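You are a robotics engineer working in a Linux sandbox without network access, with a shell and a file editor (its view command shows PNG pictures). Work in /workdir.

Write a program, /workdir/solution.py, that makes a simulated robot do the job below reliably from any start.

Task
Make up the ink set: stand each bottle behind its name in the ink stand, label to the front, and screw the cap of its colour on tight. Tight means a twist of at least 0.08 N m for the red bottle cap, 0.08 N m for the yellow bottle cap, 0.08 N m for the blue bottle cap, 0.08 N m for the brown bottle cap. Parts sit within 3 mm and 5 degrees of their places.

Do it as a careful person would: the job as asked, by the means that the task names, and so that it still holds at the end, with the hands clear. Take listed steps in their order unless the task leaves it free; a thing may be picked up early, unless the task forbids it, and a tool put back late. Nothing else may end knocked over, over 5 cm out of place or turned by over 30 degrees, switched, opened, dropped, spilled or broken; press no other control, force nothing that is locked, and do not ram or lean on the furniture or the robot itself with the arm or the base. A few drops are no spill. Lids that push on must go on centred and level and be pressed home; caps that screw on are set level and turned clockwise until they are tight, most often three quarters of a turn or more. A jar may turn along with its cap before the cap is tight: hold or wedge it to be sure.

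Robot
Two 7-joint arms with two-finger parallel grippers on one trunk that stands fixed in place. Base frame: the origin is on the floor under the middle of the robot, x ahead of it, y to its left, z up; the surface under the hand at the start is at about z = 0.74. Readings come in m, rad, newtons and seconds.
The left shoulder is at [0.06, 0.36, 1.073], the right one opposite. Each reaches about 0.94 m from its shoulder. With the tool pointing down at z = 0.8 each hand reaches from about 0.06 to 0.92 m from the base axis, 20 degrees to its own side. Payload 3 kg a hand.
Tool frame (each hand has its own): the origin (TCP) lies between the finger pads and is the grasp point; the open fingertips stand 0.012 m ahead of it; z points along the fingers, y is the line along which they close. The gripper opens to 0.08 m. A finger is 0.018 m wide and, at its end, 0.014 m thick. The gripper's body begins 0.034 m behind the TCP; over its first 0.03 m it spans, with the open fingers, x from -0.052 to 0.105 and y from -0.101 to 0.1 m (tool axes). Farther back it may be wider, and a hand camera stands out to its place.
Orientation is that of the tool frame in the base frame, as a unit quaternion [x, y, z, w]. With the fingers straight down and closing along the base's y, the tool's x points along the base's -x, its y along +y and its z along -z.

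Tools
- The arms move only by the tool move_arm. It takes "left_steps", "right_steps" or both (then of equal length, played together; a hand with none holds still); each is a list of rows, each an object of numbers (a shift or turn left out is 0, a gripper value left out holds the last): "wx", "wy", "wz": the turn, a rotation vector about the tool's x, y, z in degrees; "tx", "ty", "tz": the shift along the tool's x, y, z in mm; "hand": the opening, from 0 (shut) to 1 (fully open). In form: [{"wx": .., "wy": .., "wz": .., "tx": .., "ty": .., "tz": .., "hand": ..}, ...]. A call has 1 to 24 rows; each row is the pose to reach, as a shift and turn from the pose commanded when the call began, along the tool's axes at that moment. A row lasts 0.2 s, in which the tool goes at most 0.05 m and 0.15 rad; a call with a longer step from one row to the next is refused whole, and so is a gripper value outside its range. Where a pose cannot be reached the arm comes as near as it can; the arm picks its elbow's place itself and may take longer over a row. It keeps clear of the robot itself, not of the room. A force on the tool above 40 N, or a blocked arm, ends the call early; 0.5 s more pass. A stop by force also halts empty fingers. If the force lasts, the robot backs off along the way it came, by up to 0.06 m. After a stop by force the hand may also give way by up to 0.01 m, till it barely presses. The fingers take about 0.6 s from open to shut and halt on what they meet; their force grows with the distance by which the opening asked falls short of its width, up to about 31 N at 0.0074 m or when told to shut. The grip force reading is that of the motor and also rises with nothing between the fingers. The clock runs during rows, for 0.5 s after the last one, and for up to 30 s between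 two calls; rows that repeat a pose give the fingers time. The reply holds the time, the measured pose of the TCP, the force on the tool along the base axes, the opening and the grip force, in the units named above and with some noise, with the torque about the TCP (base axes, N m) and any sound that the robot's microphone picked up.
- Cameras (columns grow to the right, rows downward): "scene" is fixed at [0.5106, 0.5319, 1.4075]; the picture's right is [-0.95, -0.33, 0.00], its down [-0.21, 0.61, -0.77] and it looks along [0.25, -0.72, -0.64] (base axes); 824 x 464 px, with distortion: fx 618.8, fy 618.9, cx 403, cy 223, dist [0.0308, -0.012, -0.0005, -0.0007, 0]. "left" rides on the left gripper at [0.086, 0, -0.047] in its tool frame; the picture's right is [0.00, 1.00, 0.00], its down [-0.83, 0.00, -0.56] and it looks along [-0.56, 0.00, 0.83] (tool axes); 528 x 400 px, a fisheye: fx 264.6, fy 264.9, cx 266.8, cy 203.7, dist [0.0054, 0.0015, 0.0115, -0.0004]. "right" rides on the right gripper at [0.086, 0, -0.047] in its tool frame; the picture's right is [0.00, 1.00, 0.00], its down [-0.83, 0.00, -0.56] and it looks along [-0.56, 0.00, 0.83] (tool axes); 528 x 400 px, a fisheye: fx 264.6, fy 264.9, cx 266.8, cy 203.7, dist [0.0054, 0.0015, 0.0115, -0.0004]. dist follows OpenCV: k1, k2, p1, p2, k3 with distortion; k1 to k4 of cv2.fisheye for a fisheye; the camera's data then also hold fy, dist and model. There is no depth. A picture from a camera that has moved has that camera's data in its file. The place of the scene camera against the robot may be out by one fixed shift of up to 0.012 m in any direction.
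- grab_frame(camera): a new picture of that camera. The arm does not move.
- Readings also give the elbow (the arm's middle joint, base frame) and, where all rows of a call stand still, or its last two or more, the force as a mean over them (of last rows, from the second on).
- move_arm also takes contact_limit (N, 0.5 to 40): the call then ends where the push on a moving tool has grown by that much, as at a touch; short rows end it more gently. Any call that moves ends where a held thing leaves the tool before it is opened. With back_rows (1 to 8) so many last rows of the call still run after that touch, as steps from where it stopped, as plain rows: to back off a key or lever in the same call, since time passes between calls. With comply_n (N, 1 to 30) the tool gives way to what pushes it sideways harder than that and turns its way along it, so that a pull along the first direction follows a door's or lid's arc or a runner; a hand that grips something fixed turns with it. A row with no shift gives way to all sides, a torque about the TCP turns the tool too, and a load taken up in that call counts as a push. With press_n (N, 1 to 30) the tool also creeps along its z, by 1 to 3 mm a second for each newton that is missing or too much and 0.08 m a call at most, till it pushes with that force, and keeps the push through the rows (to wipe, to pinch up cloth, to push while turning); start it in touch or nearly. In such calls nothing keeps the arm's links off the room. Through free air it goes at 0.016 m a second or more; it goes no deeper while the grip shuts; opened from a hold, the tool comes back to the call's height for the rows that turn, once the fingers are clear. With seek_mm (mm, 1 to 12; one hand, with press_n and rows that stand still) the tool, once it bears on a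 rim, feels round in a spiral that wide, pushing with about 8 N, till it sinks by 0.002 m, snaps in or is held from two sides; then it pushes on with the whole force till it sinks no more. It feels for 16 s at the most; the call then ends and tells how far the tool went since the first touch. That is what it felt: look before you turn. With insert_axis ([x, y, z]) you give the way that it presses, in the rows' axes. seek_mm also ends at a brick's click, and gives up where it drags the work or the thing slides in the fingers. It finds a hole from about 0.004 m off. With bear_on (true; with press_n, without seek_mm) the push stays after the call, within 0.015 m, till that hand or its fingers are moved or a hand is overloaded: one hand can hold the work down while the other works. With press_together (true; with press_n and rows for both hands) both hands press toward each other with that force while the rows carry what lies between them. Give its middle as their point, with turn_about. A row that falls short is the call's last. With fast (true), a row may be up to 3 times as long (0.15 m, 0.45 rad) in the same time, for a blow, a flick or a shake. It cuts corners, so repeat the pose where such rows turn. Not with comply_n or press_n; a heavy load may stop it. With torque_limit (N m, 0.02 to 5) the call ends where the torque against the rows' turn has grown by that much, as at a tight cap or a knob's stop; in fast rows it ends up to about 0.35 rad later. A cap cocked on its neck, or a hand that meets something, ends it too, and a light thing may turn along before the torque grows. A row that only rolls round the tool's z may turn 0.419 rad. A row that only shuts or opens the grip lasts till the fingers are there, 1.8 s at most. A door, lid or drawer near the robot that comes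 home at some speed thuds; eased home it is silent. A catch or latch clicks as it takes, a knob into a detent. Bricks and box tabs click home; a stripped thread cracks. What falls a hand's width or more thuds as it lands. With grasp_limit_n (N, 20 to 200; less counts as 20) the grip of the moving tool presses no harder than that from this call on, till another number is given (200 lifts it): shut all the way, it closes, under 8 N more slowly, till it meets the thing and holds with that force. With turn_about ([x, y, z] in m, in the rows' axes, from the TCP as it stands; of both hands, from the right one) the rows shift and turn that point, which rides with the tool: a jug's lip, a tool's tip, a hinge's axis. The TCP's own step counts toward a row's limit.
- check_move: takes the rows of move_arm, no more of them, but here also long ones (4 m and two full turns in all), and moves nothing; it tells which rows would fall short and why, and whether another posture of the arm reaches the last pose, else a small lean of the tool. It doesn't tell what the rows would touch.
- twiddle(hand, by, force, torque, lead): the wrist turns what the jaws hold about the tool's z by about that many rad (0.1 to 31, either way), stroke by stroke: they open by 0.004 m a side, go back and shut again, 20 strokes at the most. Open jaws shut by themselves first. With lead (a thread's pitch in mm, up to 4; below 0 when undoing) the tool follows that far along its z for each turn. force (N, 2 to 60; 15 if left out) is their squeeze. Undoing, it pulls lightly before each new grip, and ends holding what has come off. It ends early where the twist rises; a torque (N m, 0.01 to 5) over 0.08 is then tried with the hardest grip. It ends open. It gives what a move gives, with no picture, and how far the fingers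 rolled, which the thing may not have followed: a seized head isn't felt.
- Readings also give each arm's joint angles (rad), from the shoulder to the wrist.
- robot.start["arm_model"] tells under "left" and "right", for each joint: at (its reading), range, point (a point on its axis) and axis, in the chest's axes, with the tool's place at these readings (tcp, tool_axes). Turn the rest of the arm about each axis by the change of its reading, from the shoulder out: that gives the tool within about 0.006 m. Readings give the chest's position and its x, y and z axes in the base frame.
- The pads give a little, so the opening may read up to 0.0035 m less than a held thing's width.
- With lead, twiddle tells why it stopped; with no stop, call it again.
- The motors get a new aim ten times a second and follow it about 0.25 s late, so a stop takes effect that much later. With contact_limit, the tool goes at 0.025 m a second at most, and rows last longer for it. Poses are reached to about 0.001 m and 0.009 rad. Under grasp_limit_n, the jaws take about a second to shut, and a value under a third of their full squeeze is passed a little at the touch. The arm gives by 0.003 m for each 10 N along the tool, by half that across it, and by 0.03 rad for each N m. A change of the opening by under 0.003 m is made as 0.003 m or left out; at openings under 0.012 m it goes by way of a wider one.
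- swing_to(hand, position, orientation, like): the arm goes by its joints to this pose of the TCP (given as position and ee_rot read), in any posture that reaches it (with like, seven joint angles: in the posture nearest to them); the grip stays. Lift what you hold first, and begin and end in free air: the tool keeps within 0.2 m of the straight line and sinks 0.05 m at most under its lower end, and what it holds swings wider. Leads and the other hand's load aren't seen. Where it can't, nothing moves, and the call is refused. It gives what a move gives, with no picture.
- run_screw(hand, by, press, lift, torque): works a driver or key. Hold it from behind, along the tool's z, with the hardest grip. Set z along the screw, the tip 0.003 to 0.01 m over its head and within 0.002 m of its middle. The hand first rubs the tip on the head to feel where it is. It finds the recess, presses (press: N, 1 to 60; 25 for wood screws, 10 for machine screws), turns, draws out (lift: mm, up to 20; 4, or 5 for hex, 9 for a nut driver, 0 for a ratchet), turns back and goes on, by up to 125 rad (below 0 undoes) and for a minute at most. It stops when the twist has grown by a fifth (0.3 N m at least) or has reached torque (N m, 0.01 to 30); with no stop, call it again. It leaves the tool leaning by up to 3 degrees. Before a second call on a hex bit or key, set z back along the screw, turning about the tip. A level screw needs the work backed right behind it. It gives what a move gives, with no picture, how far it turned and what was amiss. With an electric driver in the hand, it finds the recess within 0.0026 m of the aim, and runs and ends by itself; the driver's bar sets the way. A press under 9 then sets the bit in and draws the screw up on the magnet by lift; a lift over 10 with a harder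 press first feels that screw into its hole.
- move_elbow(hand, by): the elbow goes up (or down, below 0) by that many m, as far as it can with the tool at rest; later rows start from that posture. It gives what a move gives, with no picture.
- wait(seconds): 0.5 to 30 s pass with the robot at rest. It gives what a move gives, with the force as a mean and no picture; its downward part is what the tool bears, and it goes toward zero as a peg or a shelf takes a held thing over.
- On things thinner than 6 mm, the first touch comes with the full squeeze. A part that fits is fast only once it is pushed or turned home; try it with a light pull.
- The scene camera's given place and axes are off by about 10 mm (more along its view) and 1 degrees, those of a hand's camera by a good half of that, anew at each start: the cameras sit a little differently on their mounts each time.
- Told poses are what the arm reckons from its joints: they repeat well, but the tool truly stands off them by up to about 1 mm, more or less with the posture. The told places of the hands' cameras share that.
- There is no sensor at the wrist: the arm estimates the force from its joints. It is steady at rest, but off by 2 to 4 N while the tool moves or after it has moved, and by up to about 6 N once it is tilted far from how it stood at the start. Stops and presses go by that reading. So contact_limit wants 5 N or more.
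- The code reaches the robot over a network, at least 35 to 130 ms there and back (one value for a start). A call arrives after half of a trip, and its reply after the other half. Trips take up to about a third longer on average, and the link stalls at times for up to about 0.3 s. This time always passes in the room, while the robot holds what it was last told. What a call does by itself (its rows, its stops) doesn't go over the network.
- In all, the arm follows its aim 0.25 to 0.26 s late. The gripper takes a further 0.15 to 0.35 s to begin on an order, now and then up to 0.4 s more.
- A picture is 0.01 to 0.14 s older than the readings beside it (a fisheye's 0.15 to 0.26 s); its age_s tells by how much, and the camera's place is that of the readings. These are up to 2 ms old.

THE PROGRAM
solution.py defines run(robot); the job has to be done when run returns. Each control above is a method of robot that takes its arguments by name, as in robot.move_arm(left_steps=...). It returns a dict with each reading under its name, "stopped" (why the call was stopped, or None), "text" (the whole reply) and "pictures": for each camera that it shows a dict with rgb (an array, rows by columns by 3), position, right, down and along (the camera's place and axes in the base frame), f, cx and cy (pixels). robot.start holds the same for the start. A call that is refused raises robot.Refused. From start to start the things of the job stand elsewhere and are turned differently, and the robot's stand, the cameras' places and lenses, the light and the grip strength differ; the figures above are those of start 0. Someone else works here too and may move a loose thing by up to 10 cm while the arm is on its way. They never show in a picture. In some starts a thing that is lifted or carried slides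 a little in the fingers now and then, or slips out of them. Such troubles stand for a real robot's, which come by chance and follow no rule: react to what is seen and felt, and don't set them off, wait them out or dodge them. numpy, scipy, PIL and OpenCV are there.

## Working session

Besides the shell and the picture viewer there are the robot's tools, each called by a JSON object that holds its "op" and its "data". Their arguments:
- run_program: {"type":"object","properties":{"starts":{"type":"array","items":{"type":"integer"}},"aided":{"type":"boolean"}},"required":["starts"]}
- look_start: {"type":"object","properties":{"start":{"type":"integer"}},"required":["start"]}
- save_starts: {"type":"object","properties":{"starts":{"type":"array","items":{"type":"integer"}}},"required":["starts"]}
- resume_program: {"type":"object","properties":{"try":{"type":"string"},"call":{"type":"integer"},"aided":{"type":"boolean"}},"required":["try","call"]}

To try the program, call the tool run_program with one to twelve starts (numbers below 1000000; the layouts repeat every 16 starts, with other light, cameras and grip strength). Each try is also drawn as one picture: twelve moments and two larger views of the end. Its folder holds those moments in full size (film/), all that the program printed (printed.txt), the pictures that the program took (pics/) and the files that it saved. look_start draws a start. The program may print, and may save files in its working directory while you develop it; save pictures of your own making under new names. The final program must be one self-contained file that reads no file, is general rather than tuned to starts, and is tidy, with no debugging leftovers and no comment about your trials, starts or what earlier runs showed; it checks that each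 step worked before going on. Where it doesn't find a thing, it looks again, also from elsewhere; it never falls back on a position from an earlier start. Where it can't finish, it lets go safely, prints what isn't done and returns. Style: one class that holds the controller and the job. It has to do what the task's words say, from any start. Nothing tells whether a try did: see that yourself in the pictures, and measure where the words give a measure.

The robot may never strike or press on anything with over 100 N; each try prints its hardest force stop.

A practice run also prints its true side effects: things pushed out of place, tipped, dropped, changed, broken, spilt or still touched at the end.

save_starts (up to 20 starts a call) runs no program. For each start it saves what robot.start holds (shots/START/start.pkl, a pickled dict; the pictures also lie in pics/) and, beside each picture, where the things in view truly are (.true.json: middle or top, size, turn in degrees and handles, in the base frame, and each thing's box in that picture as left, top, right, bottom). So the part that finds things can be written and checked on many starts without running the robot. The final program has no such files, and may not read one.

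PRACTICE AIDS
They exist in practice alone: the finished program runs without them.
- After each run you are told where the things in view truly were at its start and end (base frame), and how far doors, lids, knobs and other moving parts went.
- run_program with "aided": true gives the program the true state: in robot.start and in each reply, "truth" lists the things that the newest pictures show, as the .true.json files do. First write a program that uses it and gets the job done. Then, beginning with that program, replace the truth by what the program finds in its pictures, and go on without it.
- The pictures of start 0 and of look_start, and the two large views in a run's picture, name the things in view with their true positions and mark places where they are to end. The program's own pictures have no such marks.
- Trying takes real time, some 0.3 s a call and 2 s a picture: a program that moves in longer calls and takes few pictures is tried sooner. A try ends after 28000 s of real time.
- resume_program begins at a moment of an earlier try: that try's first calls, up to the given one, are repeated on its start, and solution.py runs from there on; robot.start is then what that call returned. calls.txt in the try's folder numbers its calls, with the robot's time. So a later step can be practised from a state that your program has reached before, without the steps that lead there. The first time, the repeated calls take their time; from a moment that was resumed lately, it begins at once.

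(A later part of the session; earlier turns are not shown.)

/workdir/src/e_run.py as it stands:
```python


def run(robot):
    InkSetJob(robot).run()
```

View /workdir/runs/015_start27/film.png

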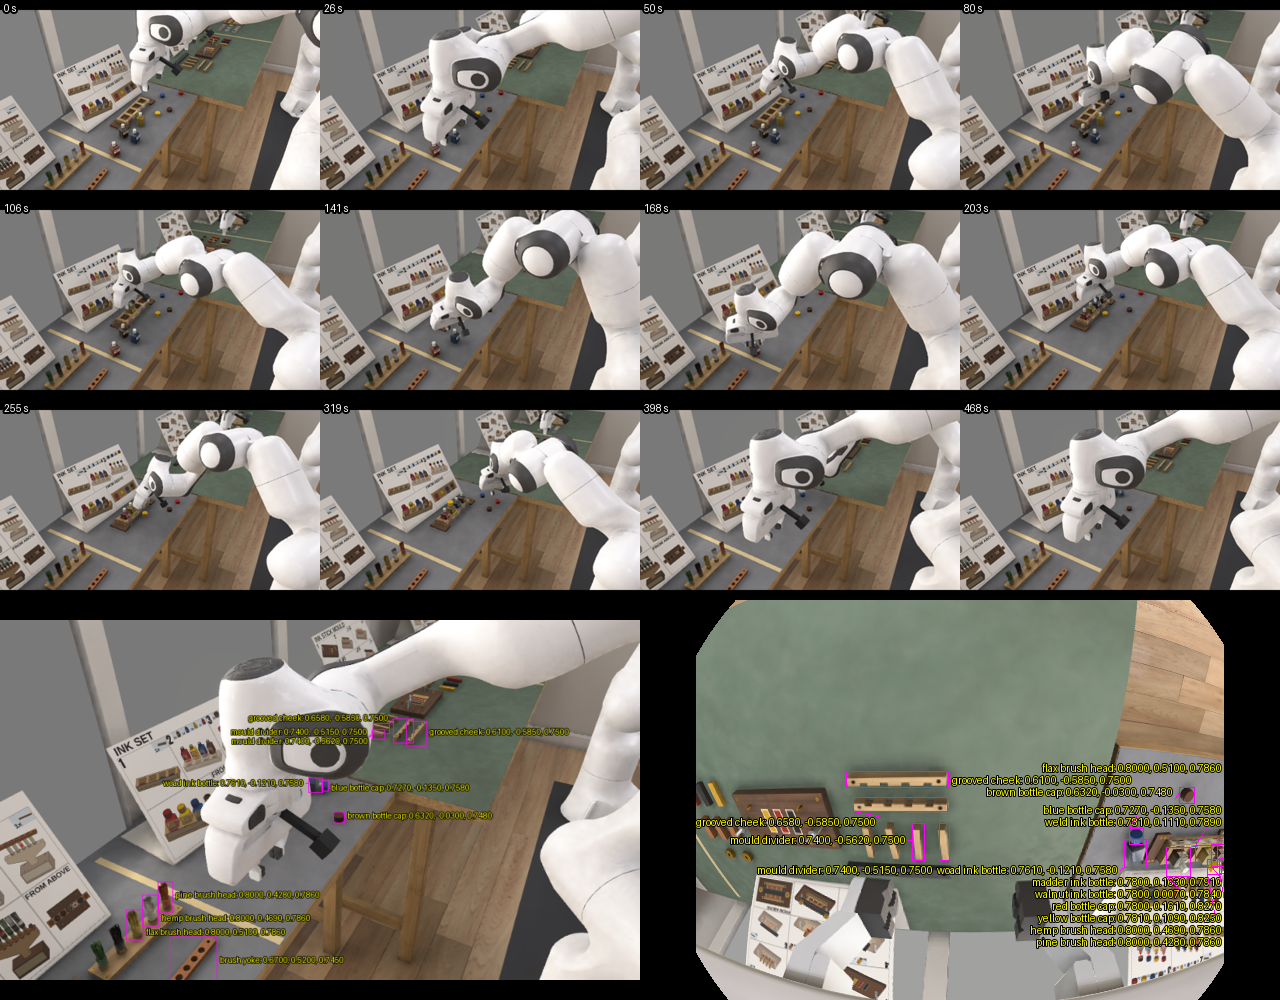

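```bash
cd /workdir && ls && wc -l src/*.py && cat build.sh && cat src/a_head.py
```

```text
build.sh
dev
pics
runs
shots
show_truth.py
solution.py
src
start0
  253 src/a_head.py
  377 src/b_see.py
  260 src/c_move.py
  419 src/d_job.py
    4 src/e_run.py
 1313 total
#!/bin/bash
cd /workdir
cat src/a_head.py src/b_see.py src/c_move.py src/d_job.py > dev/inkv.py
if [ "$1" = final ]; then cat dev/inkv.py src/e_run.py > solution.py; else cat dev/inkv.py dev/devtail.py > solution.py; [ -n "$1" ] && echo "$1" >> solution.py; fi
python -c "import solution"
"""Make up the ink set: stand four bottles in their pockets and screw their caps on.

Lengths are in metres and angles in degrees. A hand pose is the array
[x, y, z, azimuth, lean, roll]: the fingers point down, are leant outward by `lean`
toward `azimuth`, and `roll` (0 or 180) puts the camera behind or ahead of them.
A box is an array of four rows: its middle and its three half axes.
"""
from itertools import permutations, product
from types import SimpleNamespace

import cv2
import numpy as np
from scipy.spatial.transform import Rotation

ARMS = {"left": 1, "right": -1}
SHOULDERS = {arm: np.array([0.06, 0.36 * side, 1.073]) for arm, side in ARMS.items()}
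COLOURS = ("red", "yellow", "blue", "brown")

BENCH = 0.740
STAND_TOP = BENCH + 0.028
POCKET_FLOOR = BENCH + 0.008
POCKET_WIDTH = 0.037
POCKET_PITCH = 0.052
BOTTLE_HEIGHT = 0.070
SHOULDER_HEIGHT = 0.056
CAP_RADIUS = 0.014
CAP_HEIGHT = 0.016
CAP_RESTING = POCKET_FLOOR + 0.063
CAP_HOME = POCKET_FLOOR + 0.057
THREAD_PITCH = 0.003

# Per kind of thing: the height of the fingertips over its foot when it is gripped,
# the opening for coming and going, the opening that is read while it is held,
# and the degrees by which its tilt in the hand is misjudged at most.
GRIPS = {
    "bottle": SimpleNamespace(tips=0.0565, opening=0.042, width=0.019, noise=1),
    "cap": SimpleNamespace(tips=0.002, opening=0.046, width=0.027, noise=3),
}
# Radius, foot and top of what is round on them: a bottle's white stopper, a cap as a whole.
CYLINDERS = {"bottle": (0.00735, SHOULDER_HEIGHT, BOTTLE_HEIGHT), "cap": (0.01385, 0.0004, 0.0157)}
STROKE_OPENING = 0.037
CLEARANCE = 0.0025
LEANS = (0, 8, 15, 21, 27, 33, 39, 44)
TOUCH = 7
# The twist in N m that a cap has to bear to count as tight, with a margin over the 0.08 asked.
TIGHT = 0.11
TRIES = 8
# How freely a held thing may shift (ahead, across, up) and turn (about the same) in the fingers.
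IN_HAND_SPREAD = (0.002, 0.0003, 0.002, 0.5, 4, 4)
# Offsets ahead of the hand and across it for one try after another at a pocket or neck.
NUDGES = 0.0013 * np.array([(0, 0, 0), (0, 0, 0), (1, 0, 0), (-1, 0, 0), (0, 1, 0), (0, -1, 0),
                            (2, 0, 0), (-2, 0, 0)])
# Small turns and shifts that ease a bottle past the rim of its pocket.
EASING = np.array([(x, y, -0.002, turn, 0, 0) for x, y, turn in (
    (0, 0, 2.5), (0, 0, -2.5), (0.001, 0, 0), (0, 0.001, 0), (-0.001, 0, 0), (0, -0.001, 0),
    (0, 0, 0))])

# A tone is a colour against the grey of the bench, in logarithms:
# its brightness, red less green, and green less blue.
TONES = {
    "bottle": {"red": (-0.8, 0.65, 0.13), "yellow": (-0.5, 0.18, 0.88),
               "blue": (-0.8, -0.13, -0.23), "brown": (-1.0, 0.16, 0.21)},
    "cap": {"red": (-0.45, 0.95, 0.08), "yellow": (0.0, 0.2, 1.25),
            "blue": (-0.37, -0.24, -0.41), "brown": (-0.58, 0.27, 0.19)},
}


def unit(vectors):
    return vectors / (np.linalg.norm(vectors, axis=-1, keepdims=True) + 1e-12)


def wrap(angle):
    return (angle + 180) % 360 - 180


def bearing(vectors):
    return np.degrees(np.arctan2(vectors[..., 1], vectors[..., 0]))


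def raised(pose, height):
    return pose + np.array([0, 0, height, 0, 0, 0])


def orientation(poses):
    angles = poses[..., 3:] * (1, -1, 1) + (0, 180, 0)
    return Rotation.from_euler("ZYZ", angles, degrees=True).as_matrix()


def between(poses, step, turn):
    """Poses along the straight lines through the given ones, the first left out."""
    path = []
    for start, end in zip(poses, poses[1:]):
        change = end - start
        count = int(max(np.linalg.norm(change[:3]) / step, abs(change[3:]).sum() / turn)) + 1
        path.extend(np.linspace(start, end, count + 1)[1:])


def turn_z(angle):
    cos, sin = np.cos(np.radians(angle)), np.sin(np.radians(angle))
    return np.array([[cos, -sin, 0], [sin, cos, 0], [0, 0, 1]])


def lattice(xs, ys, zs):
    """All points with these coordinates; a single value makes no axis of the result."""
    return np.stack(np.meshgrid(xs, ys, zs, indexing="ij"), -1).squeeze()


def box(low, high):
    low, high = np.array(low), np.array(high)
    return np.vstack([(low + high) / 2, np.diag(high - low) / 2])


def moved(boxes, place, axes):
    """The boxes carried to a place and turned; several places give several sets."""
    turned = np.asarray(boxes) @ np.swapaxes(axes, -1, -2)[..., None, :, :]
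    return turned + place[..., None, None, :] * [[1], [0], [0], [0]]


def separation(sets, others):
    """For each set of boxes, a lower bound of its distance from the other boxes."""
    mine, theirs = np.broadcast_arrays(sets[:, :, None], others)
    apart = theirs[..., 0, :] - mine[..., 0, :]
    halves = np.concatenate([mine[..., 1:, :], theirs[..., 1:, :]], -2)

    def gap(ways, apart, halves):
        extent = abs(ways @ np.swapaxes(halves, -1, -2)).sum(-1)
        return (abs(ways @ apart[..., None])[..., 0] - extent).max(-1)

    gaps = gap(unit(halves), apart, halves)
    near = gaps < 0.02
    crossed = np.cross(halves[near][:, :3, None], halves[near][:, None, 3:]).reshape(-1, 9, 3)
    gaps[near] = np.maximum(gaps[near], gap(unit(crossed), apart[near], halves[near]))
    return gaps.min((1, 2))


def rectangle(middle, half_a, half_b, inset, step=0.003):
    """Points on a rectangle's sides, each with its tangent and its outward direction."""
    half_a, half_b, sides = np.array(half_a), np.array(half_b), []
    for out, along in ((half_a, half_b), (-half_a, half_b), (half_b, half_a), (-half_b, half_a)):
        length = np.linalg.norm(along)
        for share in np.linspace(-1, 1, 4 + int(length / step)) * (1 - inset / length):
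            sides.append([middle + out + share * along, unit(along), unit(out)])
    return np.array(sides)


def arc(radius, height, angles):
    """Points on a level circle, each with its tangent and its outward direction."""
    out = np.stack([np.cos(angles), np.sin(angles), 0 * angles], -1)
    return np.stack([radius * out + (0, 0, height), np.cross((0, 0, 1), out), out], 1)


def silhouette(radius, low, high, eye):
    """The outline of an upright cylinder as it shows from the eye."""
    toward = np.arctan2(eye[1], eye[0])
    flank = np.arccos(min(radius / (np.hypot(*eye[:2]) + 1e-9), 1))
    sides = arc(radius, 0, toward + np.repeat([flank, -flank], 4))
    sides[:, 0, 2] = np.tile(np.linspace(low + 0.003, high - 0.003, 4), 2)
    sides[:, 1] = (0, 0, 1)
    near = toward + flank * np.linspace(-0.9, 0.9, 14)
    far = toward + np.pi + (np.pi - flank) * np.linspace(-0.9, 0.9, 14)
    bottom, top = arc(radius, low, near), arc(radius, high, far if eye[2] > high else near)
    if eye[2] <= high:
        top[:, 2] = (0, 0, 1)
    return np.vstack([sides, bottom, top])


def placed(edges, place, axes):
    result = edges @ axes.T
    result[:, 0] += place
    return result


STAND_EDGES = np.vstack(
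    [rectangle((0, 0, 0), (0.0298, 0, 0), (0, 0.111, 0), 0.0015)]
    + [rectangle((0, slot * POCKET_PITCH, 0), (POCKET_WIDTH / 2, 0, 0),
                 (0, POCKET_WIDTH / 2, 0), 0.003) * [[1], [1], [-1]]
       for slot in (1.5, 0.5, -0.5, -1.5)])
LABEL_EDGES = rectangle((-0.0177, 0, 0.037), (0, 0.01405, 0), (0, 0, 0.00793), 0.0015, 0.0015)


class InkSetJob:
    """The controller of both arms and the job itself."""

    def __init__(self, robot):
        self.robot = robot
        self.state = robot.start
        self.aim = {arm: self.tool(arm) for arm in ARMS}
        self.pose = {arm: np.array([*place, bearing(-axes[:, 0]), 0, 0])
                     for arm, (place, axes) in self.aim.items()}
        self.mount = {arm: np.zeros(6) for arm in ARMS}
        self.grey = {}
        self.stand = None
        self.leaflet = None
        self.slots = {}
        self.things = {
            (kind, colour): SimpleNamespace(kind=kind, colour=colour, stage="loose", foot=None,
                                            heading=None, seen_from=np.inf, tries=0)
            for kind, colour in product(GRIPS, COLOURS)}
        self.held = None

    # ---------------------------------------------------------------- the scene as boxes

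    def on_stand(self, points):
        """From the stand's frame (x to its back, y to its left, z from the floor) to the base."""
        return np.asarray(points) @ turn_z(self.stand[3]).T + (*self.stand[:2], 0)

    def off_stand(self, points):
        return (points - np.array([*self.stand[:2], 0])) @ turn_z(self.stand[3])

    def pocket(self, colour, height):
        return self.on_stand((0, self.slots[colour] * POCKET_PITCH, height))

    @staticmethod
    def hand_boxes(opening):
        """Fingers, body and, last of all, the camera, in the tool's frame."""
        half = opening / 2
        finger = np.array([box((-0.009, half, -0.012), (0.009, half + 0.0145, 0.012)),
                           box((-0.009, half + 0.008, -0.017), (0.009, half + 0.02, -0.01)),
                           box((-0.0105, half + 0.009, -0.036), (0.0105, half + 0.026, -0.016))])
        return np.array([*finger, *finger * (1, -1, 1),
                         box((-0.053, -0.102, -0.13), (0.033, 0.102, -0.034)),
                         box((0.033, -0.025, -0.09), (0.107, 0.025, -0.034))])

    @staticmethod
    def thing_boxes(thing, spare=0.0):
        """A bottle or cap in its own frame, whose origin is the middle of its foot."""
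        if thing.kind == "cap":
            tiers = [(CAP_RADIUS, 0, CAP_HEIGHT)]
        else:
            half = 0.0255 if thing.heading is None else 0.018
            tiers = [(half, 0, SHOULDER_HEIGHT), (0.011, SHOULDER_HEIGHT, BOTTLE_HEIGHT)]
        return np.array([box((-half - spare, -half - spare, low),
                             (half + spare, half + spare, high + spare))
                         for half, low, high in tiers])

    def obstacles(self, without=(), spare=0.003):
        """The bench, what is fixed on it, and the bottles and caps whose places are known."""
        fixed = [box((-0.3, -1, 0.6), (0.5, 1, BENCH - 0.002)),
                 box((-0.03, -0.111, BENCH), (0.03, 0.111, STAND_TOP)),
                 box((-0.046, 0.096, BENCH), (0.046, 0.142, POCKET_FLOOR)),
                 box((-0.046, -0.142, BENCH), (0.046, -0.096, POCKET_FLOOR)),
                 box((-0.005, 0.33, BENCH), (0.06, 0.8, BENCH + 0.085))]
        boxes = [moved(fixed, self.on_stand((0, 0, 0)), turn_z(self.stand[3]))]
        if self.leaflet is not None:
            boxes.append(self.leaflet)
        for thing in self.things.values():
            if thing.foot is None or thing.stage == "held" or any(thing is t for t in without):
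                continue
            loose = thing.stage == "loose"
            boxes.append(moved(self.thing_boxes(thing, spare * loose), thing.foot,
                               turn_z(thing.heading or 0)))
        return np.vstack(boxes)
```

```bash
cd /workdir && cat src/b_see.py
```

```text
    # ---------------------------------------------------------------- pictures

    def look(self, arm):
        picture = self.robot.grab_frame(camera=arm)["pictures"][arm]
        axes = np.array([picture["right"], picture["down"], picture["along"]]).T
        view = SimpleNamespace(
            arm=arm, rgb=picture["rgb"].astype(np.float32), place=np.array(picture["position"]),
            axes=Rotation.from_matrix(axes).as_matrix(), dist=picture["dist"],
            focal=np.array([picture["f"], picture["fy"]]),
            centre=np.array([picture["cx"], picture["cy"]]),
            hand=moved(self.hand_boxes(self.opening(arm))[:-1], *self.tool(arm)))
        if self.stand is not None:
            self.balance(view)
        return view

    def balance(self, view):
        """Give the view its tones: brightness and two colour differences against the bench."""
        spots = self.on_stand(lattice(np.arange(-0.21, 0.03, 0.01), np.arange(-0.28, 0.25, 0.01),
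                                      BENCH)).reshape(-1, 3)
        spots = spots[self.visible(view, spots, self.obstacles())]
        if len(spots) > 30:
            self.grey[view.arm] = np.median(self.sample(view.rgb, self.project(view, spots)), 0)
        smooth = cv2.GaussianBlur(view.rgb, (0, 0), 0.7)
        logs = np.log(smooth / self.grey.get(view.arm, 110) + 0.05)
        view.tones = np.dstack([logs.mean(-1), -np.diff(logs)]).astype(np.float32)

    def camera(self, view):
        """The camera's place and axes, corrected for the way it sits on its mount."""
        mount = self.mount[view.arm]
        return (view.place + view.axes @ mount[:3],
                view.axes @ Rotation.from_rotvec(mount[3:]).as_matrix())

    def project(self, view, points):
        eye, axes = self.camera(view)
        local = (points - eye) @ axes
        across = np.hypot(local[..., 0], local[..., 1]) + 1e-12
        angle = np.arctan2(across, local[..., 2])
        radius = angle * np.polyval([*view.dist[::-1], 1], np.minimum(angle, 1.3) ** 2)
        return local[..., :2] * (radius / across)[..., None] * view.focal + view.centre

    @staticmethod
    def sample(image, pixels):
        flat = pixels.astype(np.float32).reshape(-1, 2)
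        padded = np.pad(flat, ((0, 1024 - len(flat) % 1024), (0, 0))).reshape(-1, 1024, 2)
        values = cv2.remap(image, padded, None, cv2.INTER_LINEAR, borderMode=cv2.BORDER_REPLICATE)
        return values.reshape(-1, 3)[:len(flat)].reshape(*pixels.shape[:-1], 3)

    def tones(self, view, points):
        return self.sample(view.tones, self.project(view, points))

    def visible(self, view, points, screens=()):
        """Which points are in the picture and hidden by neither the hand nor the screens."""
        pixels = self.project(view, points)
        height, width = view.rgb.shape[:2]
        seen = ((pixels > 4) & (pixels < (width - 5, height - 5))).all(-1)
        seen &= np.linalg.norm((pixels - view.centre) / view.focal, axis=-1) < 1.04
        eye = self.camera(view)[0]
        rays = (points[seen] - eye).T
        free = np.ones(rays.shape[1], bool)
        for middle, *halves in (*view.hand, *screens):
            scale = halves / np.square(halves).sum(-1, keepdims=True)
            start, run = (scale @ (eye - middle))[:, None], scale @ rays + 1e-12
            enter = (-np.sign(run) - start) / run
            leave = ((np.sign(run) - start) / run).min(0)
            free &= (enter.max(0) > np.minimum(leave, 0.995)) | (leave < 0)
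        seen[seen] = free
        return seen

    def find_edges(self, view, edges, reach, channel):
        """Search across each model edge for the picture's; gives its pixel, normal and contrast.

        With a channel (weights of red, green and blue) the inside has to be the brighter side.
        """
        points, tangents, outward = np.swapaxes(edges, 0, 1)
        pixels = self.project(view, points)
        along = unit(self.project(view, points + 1e-4 * tangents) - pixels)
        normal = along[:, ::-1] * (1, -1)
        outside = self.project(view, points + 1e-4 * outward) - pixels
        normal *= np.sign((outside * normal).sum(-1, keepdims=True))
        steps = np.arange(-reach - 1.5, reach + 1.51, 0.5)
        lines = pixels[:, None] + steps[:, None] * normal[:, None]
        profile = sum(self.sample(view.rgb, lines + side * along[:, None]) for side in (-1, 0, 1))
        fall = (profile[:, :-4] + profile[:, 1:-3] - profile[:, 3:-1] - profile[:, 4:]) / 9
        fall = np.sqrt(np.square(fall).mean(-1)) if channel is None else fall @ channel
        steps, before, here, after = steps[3:-3], fall[:, :-2], fall[:, 1:-1], fall[:, 2:]
        contrast = np.maximum(here, 0) * (here >= before) * (here > after)
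        best = np.argmax(contrast * np.exp(-0.5 * (steps / reach) ** 2), 1)
        at = np.arange(len(edges)), best
        bend = np.minimum(before[at] - 2 * here[at] + after[at], -1e-6)
        offset = steps[best] + np.clip(0.25 * (before[at] - after[at]) / bend, -0.5, 0.5)
        return pixels + offset[:, None] * normal, normal, contrast[at]

    def fit(self, views, model, guess, spread, reaches, channel=None, screens=()):
        """Adjust a model's values, each within about its spread, till its edges meet the pictures'.

        Gives the values and, for each edge point in sight, whether it found its match.
        """
        spread = np.array(spread)
        change = np.zeros(len(spread) + 1)
        for reach in reaches:
            values = guess + change[:-1] * spread
            found = []
            for view in views:
                edges = model(values, view)
                seen = self.visible(view, edges[:, 0], screens)
                found.append((view, seen, *self.find_edges(view, edges[seen], reach, channel)))

            def misses(values):
                return np.concatenate([
                    ((self.project(view, model(values, view)[seen, 0]) - pixels) * normal).sum(-1)
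                    for view, seen, pixels, normal, _ in found])

            trust = np.clip((np.concatenate([entry[-1] for entry in found]) - 2) / 6, 0, 1)
            miss = misses(values)
            # The last unknown is the amount by which blur moves all edges outward.
            slopes = np.stack([(misses(values + nudge) - miss) * 100
                               for nudge in np.diag(spread / 100)] + [0.3 + 0 * miss], 1)
            miss = miss - slopes[:, :-1] @ change[:-1]
            for _ in range(5):
                weights = trust / (1 + ((miss + slopes @ change) / (0.22 * reach)) ** 2) ** 2
                normal_matrix = slopes.T @ (slopes * weights[:, None]) + np.eye(len(change))
                change = -np.linalg.solve(normal_matrix, slopes.T @ (weights * miss))
        matched = (abs(miss + slopes @ change) < 0.5 * reaches[-1]) & (trust > 0.25)
        return guess + change[:-1] * spread, matched

    # ---------------------------------------------------------------- the stand and the leaflet

    def search_stand(self, view):
        """The best match of the stand's top, with its four pockets, in a picture."""
        x, y, _ = lattice(np.arange(-20, 21) * 0.002, np.arange(-60, 61) * 0.002, 0).T
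        holes = ((abs(x) < POCKET_WIDTH / 2)
                 & (abs(abs(abs(y) - POCKET_PITCH) - POCKET_PITCH / 2) < POCKET_WIDTH / 2))
        top = ((abs(x) < 0.03) & (abs(y) < 0.111) & ~holes).T
        template = cv2.GaussianBlur(top.astype(np.float32), (0, 0), 1)
        area = lattice(np.arange(-0.32, 0.32, 0.002), np.arange(-0.5, 0.5, 0.002), STAND_TOP)
        matches = []
        for yaw in range(-24, 25, 4):
            points = area @ turn_z(yaw).T + (0.75, 0, 0)
            rgb = self.sample(view.rgb, self.project(view, points))
            wood = np.minimum(rgb[..., 0], rgb[..., 0] - rgb[..., 2] + 90)
            scores = cv2.matchTemplate(wood, template, cv2.TM_CCOEFF_NORMED)
            row, column = np.unravel_index(scores.argmax(), scores.shape)
            matches.append((scores[row, column], np.append(points[row + 20, column + 60], yaw)))
        return max(matches, key=lambda match: match[0])

    def fit_stand(self, views, guess, spread, reaches, screens=()):
        """Fit the stand's place and yaw and, given six more values, the camera's mount."""
        def model(values, view):
            if len(values) > 4:
                self.mount[view.arm] = values[4:]
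            return placed(STAND_EDGES, values[:3], turn_z(values[3]))

        values, matched = self.fit(views, model, guess, spread, reaches, (0.7, 0.3, 0), screens)
        model(values, views[0])
        return values[:4], matched

    def refit_stand(self, view):
        """Measure the stand anew from where the hand is, which cancels the arm's own error."""
        stand, matched = self.fit_stand([view], self.stand, (0.001, 0.001, 0.0002, 0.5),
                                        (6, 4, 3, 2, 2), self.screens())
        if matched.sum() > 30 and matched.mean() > 0.6:
            self.stand = np.array([*stand[:2], STAND_TOP, stand[3]])

    def screens(self, without=()):
        """What may hide something else, the load of the hand included."""
        boxes = self.obstacles(without, spare=0.001)
        if self.held and not any(self.held.thing is thing for thing in without):
            load = moved(self.thing_boxes(self.held.thing, 0.002), *self.load_frame())
            boxes = np.vstack([boxes, load])
        return boxes

    def read_tags(self, views):
        """Tell from the coloured name tags which pocket is meant for which ink."""
        slots = (1.5, 0.5, -0.5, -1.5)
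        tones = []
        for slot in slots:
            tag = self.on_stand(lattice(-0.024, slot * POCKET_PITCH + np.linspace(-0.01, 0.01, 7),
                                        STAND_TOP))
            tones.append(np.median(np.vstack([self.tones(view, tag[self.visible(view, tag)])
                                              for view in views]), 0))
        order = min(permutations(COLOURS), key=lambda order: sum(
            self.mismatch(tone, "cap", colour) for tone, colour in zip(tones, order)))
        self.slots = dict(zip(order, slots))

    def locate_leaflet(self, views):
        """Find the foot of the white leaflet that leans back behind the stand."""
        area = lattice(np.arange(0, 0.2, 0.003), np.arange(-0.45, 0.45, 0.003), BENCH)
        template = np.zeros((12, 160), np.float32)
        template[:, 10:-10] = -1
        template[6:] = -0.5
        template[6:, 10:-10] = 1
        matches = []
        for yaw in range(-20, 21, 2):
            points = self.on_stand(area @ turn_z(yaw).T)
            white = np.zeros(area.shape[:2], np.float32)
            for view in views:
                tones = self.tones(view, points)
                plain = np.hypot(tones[..., 1], tones[..., 2]) < 0.2
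                white += (np.clip(tones[..., 0] - 0.2, -0.2, 0.2) * plain
                          * self.visible(view, points))
            scores = cv2.matchTemplate(white, template, cv2.TM_CCORR)
            row, column = np.unravel_index(scores.argmax(), scores.shape)
            matches.append((scores[row, column], points[row + 5, column + 80], yaw))
        _, foot, yaw = max(matches, key=lambda match: match[0])
        slant = Rotation.from_euler("ZY", (self.stand[3] + yaw, 25), degrees=True).as_matrix()
        self.leaflet = moved([box((-0.004, -0.23, 0), (0.03, 0.23, 0.31))], foot, slant)

    # ---------------------------------------------------------------- bottles and caps

    @staticmethod
    def mismatch(tones, kind, colour):
        """How far tones are from that of an ink or a cap, in units of its usual variation."""
        usual = np.array(TONES[kind][colour])
        variation = (0.25, 0.06, 0.07) + abs(usual) * (0, 0.15, 0.15)
        return np.linalg.norm((tones - usual) / variation, axis=-1)

    def colour_at(self, view, kind, foot, screens):
        """The colour of the ink or the cap that would stand here, or None if it is none."""
        across = np.linspace(-0.009, 0.009, 6)
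        heights = (0.008, 0.042) if kind == "bottle" else (0.002, 0.014)
        inside = foot + lattice(across, across, np.linspace(*heights, 6))
        tones = self.tones(view, inside[self.visible(view, inside, screens)])
        if len(tones) < 120:
            return None
        if kind == "bottle":
            # Glass mirrors the room, so only the deepest tones are the ink's own.
            depth = np.argsort(tones[:, 0] - 0.6 * np.hypot(tones[:, 1], tones[:, 2]))
            tones = tones[depth[:len(tones) // 3]]
        misses = [self.mismatch(tones.mean(0), kind, colour) for colour in COLOURS]
        return COLOURS[np.argmin(misses)] if min(misses) < 3 else None

    def fit_thing(self, view, kind, foot, axes, spread, search, screens, label=False, azimuth=0):
        """Fit a cap, or a bottle's stopper or label, by shifting and turning it about its grip.

        The spread is that of three shifts and three turns in axes turned by the azimuth, and
        `search` is how far off the thing may be.
        """
        eye, frame = self.camera(view)[0], turn_z(azimuth)
        pivot = GRIPS[kind].tips + 0.008
        scale = view.focal[0] / np.linalg.norm(foot + (0, 0, pivot) - eye)
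        reaches = np.maximum(np.geomspace(search, 0.001, 5) * scale, (3, 3, 2, 2, 2))

        def posed(values):
            turned = Rotation.from_rotvec(frame @ values[3:], degrees=True).as_matrix() @ axes
            return foot + frame @ values[:3] + pivot * (axes - turned)[:, 2], turned

        def model(values, _):
            place, turned = posed(values)
            edges = LABEL_EDGES if label else silhouette(*CYLINDERS[kind], (eye - place) @ turned)
            return placed(edges, place, turned)

        values, matched = self.fit([view], model, np.zeros(6), np.add(spread, 1e-7), reaches,
                                   (0.3, 0.35, 0.35) if kind == "bottle" else None, screens)
        place, turned = posed(values)
        return SimpleNamespace(foot=place, axes=turned, count=matched.sum(),
                               share=matched.sum() / max(len(matched), 1),
                               heading=bearing(turned[:, 0]) if kind == "bottle" else None)

    def measure(self, view, thing, foot, axes, spread):
        """Measure a thing that the hand is at, starting from a guess; None if it isn't there.

        The hand shades a bottle's stopper, so a bottle is measured by its label. With the label
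        turned away, only the colour of its ink is checked.
        """
        screens = self.screens(without=[thing, self.things["bottle", thing.colour]])
        bottle = thing.kind == "bottle"
        if bottle and unit((foot - self.camera(view)[0])[:2]) @ axes[:2, 0] < 0.6:
            guess = SimpleNamespace(foot=foot, axes=axes, heading=thing.heading, count=0, share=1)
            return guess if self.colour_at(view, "bottle", foot, screens) == thing.colour else None
        fit = self.fit_thing(view, thing.kind, foot, axes, spread, 0.003, screens, bottle,
                             self.pose[view.arm][3])
        likely = bottle or self.colour_at(view, "cap", fit.foot, screens) == thing.colour
        return fit if fit.count >= 12 and fit.share >= (0.55 if likely else 0.8) else None

    def measure_best(self, view, thing, guesses, spread):
        """The best of the measurements from several guesses of foot and axes, or None."""
        fits = [self.measure(view, thing, foot, axes, spread) for foot, axes in guesses]
        return max(filter(None, fits), key=lambda fit: fit.count, default=None)

    def label_heading(self, view, foot, screens):
        """The heading of a bottle whose label shows (0: the label faces -x), or None."""
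        across = np.linspace(-0.012, 0.012, 9)
        paper = lattice(-0.018, across, np.linspace(0.031, 0.043, 5))
        ink = lattice(-0.016, across, np.linspace(0.012, 0.026, 5))
        headings = bearing(foot - self.camera(view)[0]) + np.arange(-60, 61, 3)
        points = np.array([[paper, ink] @ turn_z(heading).T for heading in headings]) + foot
        tones = self.tones(view, points)
        light = np.clip(tones[..., 0] - np.hypot(tones[..., 1], tones[..., 2]) / 2, -0.6, 0.1)
        scores = -np.diff(light.mean((2, 3)))[:, 0]
        scores *= self.visible(view, points, screens).mean((1, 2, 3)) > 0.85
        if scores.max() < 0.3:
            return None
        fit = self.fit_thing(view, "bottle", foot, turn_z(headings[scores.argmax()]),
                             (0.0005, 0.0005, 0, 0, 0, 8), 0.002, screens, label=True)
        return fit.heading if fit.count > 24 and fit.share > 0.65 else None

    def in_sight(self, view, kind, feet, screens):
        """Whether things at these places would show near enough and steeply enough to judge."""
        top = feet + (0, 0, CYLINDERS[kind][2])
        rays = self.camera(view)[0] - top
        distance = np.linalg.norm(rays, axis=-1)
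        rim = top[..., None, :] + lattice((-0.008, 0.008), (-0.008, 0.008), 0).reshape(-1, 3)
        return ((distance < 0.4) & (rays[..., 2] > 0.4 * distance)
                & self.visible(view, rim, screens).all(-1))

    def candidates(self, view, thing, screens):
        """The places on the free bench where a thing may be, the likeliest first."""
        radius, low, high = CYLINDERS[thing.kind]
        feet = self.on_stand(lattice(np.arange(-0.27, 0.15, 0.002), np.arange(-0.42, 0.44, 0.002),
                                     BENCH))
        tones = np.array([self.tones(view, feet + (0, 0, height)) for height in (low, high)])
        if thing.kind == "bottle":
            values = np.clip((tones[..., 0] - [[[0.0]], [[0.2]]]) / 0.25, 0, 1)
            values *= np.hypot(tones[..., 1], tones[..., 2]) < 0.2
        else:
            usual = np.array(TONES["cap"][thing.colour])[1:]
            along = tones[..., 1:] @ unit(usual)
            aside = abs(tones[..., 1:] @ (unit(usual)[::-1] * (1, -1)))
            values = np.clip(1.5 * (along - aside) / np.linalg.norm(usual), 0, 1)
        radii = np.hypot(*np.mgrid[-12:13, -12:13]) * 0.002
        disc, ring = radii <= radius, abs(radii - radius - 0.004) <= 0.003
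        scores = cv2.filter2D(values.min(0), -1, disc / disc.sum() - ring / ring.sum())
        peaks = (scores > 0.2) & (scores == cv2.dilate(scores, np.ones((9, 9))))
        feet = feet[peaks][np.argsort(-scores[peaks])]
        free = (abs(self.off_stand(feet)[:, :2]) > (0.04, 0.148)).any(-1)
        for other in self.things.values():
            if other.foot is not None and other.stage != "held":
                free &= np.linalg.norm(feet - other.foot, axis=1) > 0.024
        return feet[free & self.in_sight(view, thing.kind, feet, screens)][:12]

    def recognise(self, view, thing, foot, screens, share):
        """The exact place of a thing if it stands at about this one, else None."""
        if self.colour_at(view, thing.kind, foot, screens) != thing.colour:
            return None
        fit = self.fit_thing(view, thing.kind, foot, np.eye(3), (0.003, 0.003, 0, 0, 0, 0),
                             0.004, screens)
        return fit.foot if fit.count >= 14 and fit.share >= share else None

    def note(self, view):
        """Bring the places of the loose things up to date with a picture."""
        eye = self.camera(view)[0]
        loose = [thing for thing in self.things.values() if thing.stage == "loose"]
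        for thing in loose:
            if thing.foot is None:
                continue
            screens = self.screens(without=[thing])
            distance = np.linalg.norm(thing.foot - eye)
            if not self.in_sight(view, thing.kind, thing.foot, screens):
                continue
            foot = self.recognise(view, thing, thing.foot, screens, 0.45)
            body = thing.foot + lattice((-0.014, 0.014), (-0.014, 0.014), 0.008)
            if foot is not None:
                self.record(view, thing, foot, screens)
            elif distance < 0.28 and self.visible(view, body, screens).all():
                thing.foot = thing.heading = None
        for thing in loose:
            if thing.foot is not None:
                continue
            screens = self.screens()
            for candidate in self.candidates(view, thing, screens):
                foot = self.recognise(view, thing, candidate, screens,
                                      0.6 if thing.kind == "bottle" else 0.75)
                if foot is not None:
                    thing.seen_from = np.inf
                    self.record(view, thing, foot, screens)
                    break

    def record(self, view, thing, foot, screens):
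        """Take over a sighting unless an earlier one was much nearer."""
        distance = np.linalg.norm(foot - self.camera(view)[0])
        near = distance < max(thing.seen_from, 0.2)
        if near:
            thing.foot, thing.seen_from = foot, distance
        if thing.kind == "bottle" and distance < 0.33 and (near or thing.heading is None):
            heading = self.label_heading(view, foot, screens)
            thing.heading = thing.heading if heading is None else heading
```

```bash
cd /workdir && cat src/c_move.py
```

```text
    # ---------------------------------------------------------------- moving

    def tool(self, arm):
        """The measured place and axes of a hand."""
        return (np.array(self.state[f"{arm}_position"]),
                Rotation.from_quat(self.state[f"{arm}_ee_rot"]).as_matrix())

    def opening(self, arm):
        return self.state[f"{arm}_opening"]

    def load_frame(self):
        """The foot and axes of the held thing in the base frame."""
        place, axes = self.tool(self.held.arm)
        return place + axes @ self.held.foot, axes @ self.held.axes

    def move(self, arm, *goals, step=0.035, rest=2, **limits):
        """Move straight through the goals; tells whether the last was reached without a stop."""
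        path = between([self.pose[arm], *goals], step, 8)
        path = np.vstack([path, *[path[-1]] * rest])
        for part in np.array_split(path, (len(path) + 19) // 20):
            place, axes = self.aim[arm]
            shifts = (part[:, :3] - place) @ axes * 1000
            turns = Rotation.from_matrix(axes.T @ orientation(part)).as_rotvec(degrees=True)
            rows = [dict(zip(("tx", "ty", "tz", "wx", "wy", "wz"), row))
                    for row in np.hstack([shifts, turns]).tolist()]
            self.state = self.robot.move_arm(**{f"{arm}_steps": rows}, **limits)
            if not self.follow(arm, part):
                return False
        if rest:
            self.trim(arm)
        return True

    def follow(self, arm, path):
        """Work out where on its path a call has left the hand; tells whether it ran in full."""
        stopped = self.state["stopped"]
        poses = between([self.pose[arm], *path], 0.0002, 0.2) if stopped else path[-1:]
        place, axes = self.tool(arm)
        turned = Rotation.from_matrix(axes.T @ orientation(poses)).magnitude()
        errors = np.linalg.norm(poses[:, :3] - place, axis=1) + 0.05 * turned
        pose = poses[errors.argmin()]
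        if stopped or errors.min() > 0.005:
            self.pose[arm], self.aim[arm] = np.append(place, pose[3:]), (place, axes)
            return False
        self.pose[arm], self.aim[arm] = pose, (pose[:3], orientation(pose))
        return True

    def shortfall(self, arm, axes_wanted):
        """The turn from the wanted axes to those of the hand, as a rotation vector."""
        return Rotation.from_matrix(self.tool(arm)[1] @ axes_wanted.T).as_rotvec(degrees=True)

    def trim(self, arm):
        """Have the next move make up for most of what a hand at rest in free air is off its aim."""
        place, axes = self.aim[arm]
        turn = Rotation.from_rotvec(0.6 * self.shortfall(arm, axes), degrees=True).as_matrix()
        self.aim[arm] = (place + 0.6 * (self.tool(arm)[0] - place), turn @ axes)

    def settle(self, arm, pose):
        """Go to a nearby pose in free air as exactly as the arm can."""
        for _ in range(3):
            self.move(arm, pose, step=0.01)
            if (np.linalg.norm((self.tool(arm)[0] - pose[:3])[:2]) < 0.0005
                    and np.linalg.norm(self.shortfall(arm, orientation(pose))) < 0.5):
                break

    def grip(self, arm, opening, force=200):
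        self.state = self.robot.move_arm(**{f"{arm}_steps": [{"hand": opening / 0.08}]},
                                         grasp_limit_n=force)

    def holds(self, arm, thing):
        return abs(self.opening(arm) - GRIPS[thing.kind].width) < 0.003

    @staticmethod
    def reachable(arm, poses, spare):
        """Which poses the arm can take up within its length and the range of its wrist."""
        axes = orientation(poses)
        fingers, ahead = axes[:, :, 2], -axes[:, :, 0]
        reach = poses[:, :3] - SHOULDERS[arm]
        outward = unit(reach - fingers * (reach * fingers).sum(1, keepdims=True))
        wrist = reach - 0.207 * fingers - 0.088 * outward
        span = np.linalg.norm(wrist, axis=1)
        forearm = np.arccos(np.clip((span ** 2 + 0.0476) / (0.7856 * span), -1, 1))
        bend = np.degrees(np.arctan2((wrist * outward).sum(1), (wrist * fingers).sum(1)) - forearm)
        twist = np.degrees(np.arctan2((np.cross(ahead, outward) * fingers).sum(1),
                                      (ahead * outward).sum(1)))
        rough = poses[:, 3] - poses[:, 5] - bearing(reach)
        twist = ARMS[arm] * (rough + wrap(twist - rough))
        return ((span < 0.7175 - 0.0045 * spare) & (bend > -18 + 3 * spare)
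                & (abs(twist + 45) < 159 - 6 * spare))

    def possible(self, arm, poses, boxes, obstacles, spare=0):
        """Which poses are in reach and keep boxes that ride with the hand clear of obstacles."""
        fine = self.reachable(arm, poses, spare)
        if fine.any():
            chosen = poses[fine]
            sets = moved(boxes, chosen[:, :3], orientation(chosen))
            fine[fine] = separation(sets, obstacles) > CLEARANCE
        return fine

    def route(self, arm, goal):
        """The lowest clear way to a pose (up, across and down), or None."""
        boxes, obstacles = self.hand_boxes(self.opening(arm)), self.obstacles(spare=0.005)
        if self.held:
            load = moved(self.thing_boxes(self.held.thing), self.held.foot, self.held.axes)
            boxes = np.vstack([boxes, load])
        start = self.pose[arm]
        lowest = max(start[2], goal[2])
        if not self.held or any(thing.foot is None for thing in self.things.values()
                                if thing.kind == "bottle" and thing.stage == "loose"):
            lowest = 0.865 + 0.03 * bool(self.held)
        detours = lattice(*[np.linspace(-0.12, 0.12, 7)] * 2, 0).reshape(-1, 3)
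        detours = np.pad(detours[np.argsort(np.linalg.norm(detours, axis=1))], ((0, 0), (0, 3)))
        for height in lowest + np.array([0, 0.02, 0.045, 0.07, 0.12]):
            up, over = (raised(end, max(height - end[2], 0)) for end in (start, goal))
            if not self.possible(arm, np.array([up, over]), boxes, obstacles).all():
                continue
            middles = (up + over) / 2 + detours
            for middle in middles[self.possible(arm, middles, boxes, obstacles)]:
                path = between([up, middle, over], 0.012, 5)
                if self.possible(arm, path, boxes, obstacles).all():
                    return up, middle, over, goal
        return None

    def travel(self, arm, goal):
        """Bring a hand to a pose by a clear way, the other one parked; tells whether it did."""
        for other in ARMS:
            if other != arm:
                self.park(other)
        way = self.route(arm, goal)
        return way is not None and self.move(arm, *way, step=0.02 if self.held else 0.035)

    def park(self, arm):
        rest = np.array([0.5, 0.48 * ARMS[arm], 1.05, 0, 0, 0])
        if np.linalg.norm(self.pose[arm] - rest) > 0.01:
            way = self.route(arm, rest) if self.stand is not None else None
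            self.move(arm, *way or (raised(self.pose[arm], 0.08), rest))

    # ---------------------------------------------------------------- planning

    @staticmethod
    def grip_poses(kind, foot, angles):
        """Poses with these angles in which the fingers hold a thing that stands on `foot`."""
        lean = np.radians(angles[:, 1])
        poses = np.hstack([np.tile(foot, (len(angles), 1)), angles])
        poses[:, 2] += GRIPS[kind].tips + 0.012 * np.cos(lean) + 0.009 * np.sin(lean)
        return poses

    def around_home(self, thing):
        """The obstacles for a hand at a thing in its place, where its own bottle is none."""
        return self.obstacles(without=[thing, self.things["bottle", thing.colour]], spare=0)

    def grips_at(self, arm, thing, foot, heading, at_home):
        """All the poses in which an arm can grip a thing, were it to stand here."""
        opening = STROKE_OPENING if at_home else GRIPS[thing.kind].opening
        obstacles = self.around_home(thing) if at_home else self.obstacles(without=[thing])
        rolls = (0,) if thing.kind == "bottle" else (0, 180 * ARMS[arm])
        angles = lattice(heading + np.arange(-400, 401, 10), LEANS, rolls).reshape(-1, 3)
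        off = abs(angles[:, 0] - bearing(foot - SHOULDERS[arm]))
        poses = self.grip_poses(thing.kind, foot, angles[off < np.where(angles[:, 1], 65, 200)])
        fine = self.possible(arm, poses, self.hand_boxes(opening), obstacles, spare=1)
        return poses[fine & self.reachable(arm, raised(poses, 0.06), 0.5)]

    def station(self, thing, foot, heading, fixed=False):
        """A place where a thing is picked up or put down, with each arm's grips there."""
        return SimpleNamespace(foot=foot, heading=heading, fixed=fixed, grips={
            arm: self.grips_at(arm, thing, foot, heading, fixed) for arm in ARMS})

    def best_transfer(self, thing, source, target):
        """The most upright way for one hand to take a thing between two stations, or None."""
        least_lean = max(np.vstack(list(end.grips.values()))[:, 4].min(initial=90)
                         for end in (source, target))
        plans = []
        for arm in ARMS:
            picks, puts = np.broadcast_arrays(source.grips[arm][:, None], target.grips[arm])
            fine = (picks[..., 4:] == puts[..., 4:]).all(-1) & (picks[..., 4] < least_lean + 18)
            costs = picks[..., 4] + abs(picks[..., 5]) / 8
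            for poses in (picks, puts):
                costs += abs(poses[..., 3] - bearing(poses[..., :3] - SHOULDERS[arm])) / 15
                costs += 40 * np.maximum(-ARMS[arm] * poses[..., 1], 0)
            if thing.kind == "bottle":
                # The label has to face the camera for the bottle to be measured in the hand.
                aside = wrap(picks[..., 3] - source.heading)
                fine &= abs(wrap(puts[..., 3] - target.heading - aside)) < 1
                fine &= (abs(aside) < 35) | (not target.fixed)
                costs += np.minimum(abs(aside), 90) / 6 + 10 * (abs(aside) > 35)
            if fine.any():
                best = costs[fine].argmin()
                plans.append(SimpleNamespace(
                    thing=thing, arm=arm, cost=costs[fine][best], source=source, target=target,
                    pick=picks[fine][best], put=puts[fine][best]))
        return min(plans, key=lambda plan: plan.cost, default=None)

    def free_spots(self, thing):
        """Places in front of the stand where there is room to put a thing down."""
        spots = self.on_stand(lattice(np.arange(-0.18, -0.06, 0.02), np.arange(-0.22, 0.23, 0.02),
                                      BENCH)).reshape(-1, 3)
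        room = moved([box((-0.045, -0.045, 0.003), (0.045, 0.045, 0.03))], spots, np.eye(3))
        return spots[separation(room, self.obstacles(without=[thing])) > 0]

    def home(self, thing):
        height = POCKET_FLOOR if thing.kind == "bottle" else CAP_RESTING
        return self.station(thing, self.pocket(thing.colour, height), self.stand[3], fixed=True)

    def plan_by_spot(self, thing, source, target):
        """Plan to put a thing down where a new grip, or the other hand, can take it on."""
        spots = self.free_spots(thing)
        lengths = sum(np.linalg.norm(spots - end.foot, axis=1) for end in (source, target))
        plans = []
        for spot in spots[np.argsort(lengths)]:
            stop = self.station(thing, spot, target.heading)
            first = self.best_transfer(thing, source, stop)
            second = self.best_transfer(thing, stop, target)
            if first and second:
                first.cost += second.cost
                plans.append(first)
            if len(plans) == 10:
                break
        return min(plans, key=lambda plan: plan.cost, default=None)

    def plan_aside(self, thing, source):
        """Plan to put a thing down far from the middle of the stand, out of the way."""
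        spots = self.free_spots(thing)
        for spot in spots[np.argsort(-abs(self.off_stand(spots)[:, 1]))]:
            plan = self.best_transfer(thing, source, self.station(thing, spot, self.stand[3]))
            if plan:
                return plan
        return None

    def plan(self, things):
        """The next transfer for one of the things: home if it can be, else by way of the bench."""
        things = sorted(things, key=lambda thing: (thing.tries, abs(self.off_stand(thing.foot)[1])))
        options = [(thing, self.station(thing, thing.foot, thing.heading or 0), self.home(thing))
                   for thing in things]
        for planner in (self.best_transfer, self.plan_by_spot):
            for thing, source, target in options:
                if all(any(map(len, end.grips.values())) for end in (source, target)):
                    plan = planner(thing, source, target)
                    if plan:
                        return plan
        return self.plan_aside(*options[0][:2]) if len(options) > 1 else None

    def plan_strokes(self, cap):
        """The arm, and the first and last pose, of the widest clockwise stroke on a cap."""
        foot = self.pocket(cap.colour, CAP_HOME + 0.0025)
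        strokes = []
        for arm in ARMS:
            poses = self.grips_at(arm, cap, foot, 0, at_home=True)
            known = {tuple(pose[3:]) for pose in poses}
            for start in poses:
                sweep = 0
                while sweep < 120 and (start[3] - sweep - 10, *start[4:]) in known:
                    sweep += 10
                off = abs(start[3] - sweep / 2 - bearing(foot - SHOULDERS[arm]))
                if sweep:
                    cost = 1500 / sweep + start[4] + abs(start[5]) / 8 + off / 10
                    end = start - (0, 0, THREAD_PITCH * sweep / 360, sweep, 0, 0)
                    strokes.append((cost, arm, start, end))
        if not strokes:
            raise RuntimeError(f"no room to turn the {cap.colour} cap")
        return min(strokes, key=lambda stroke: stroke[0])[1:]
```

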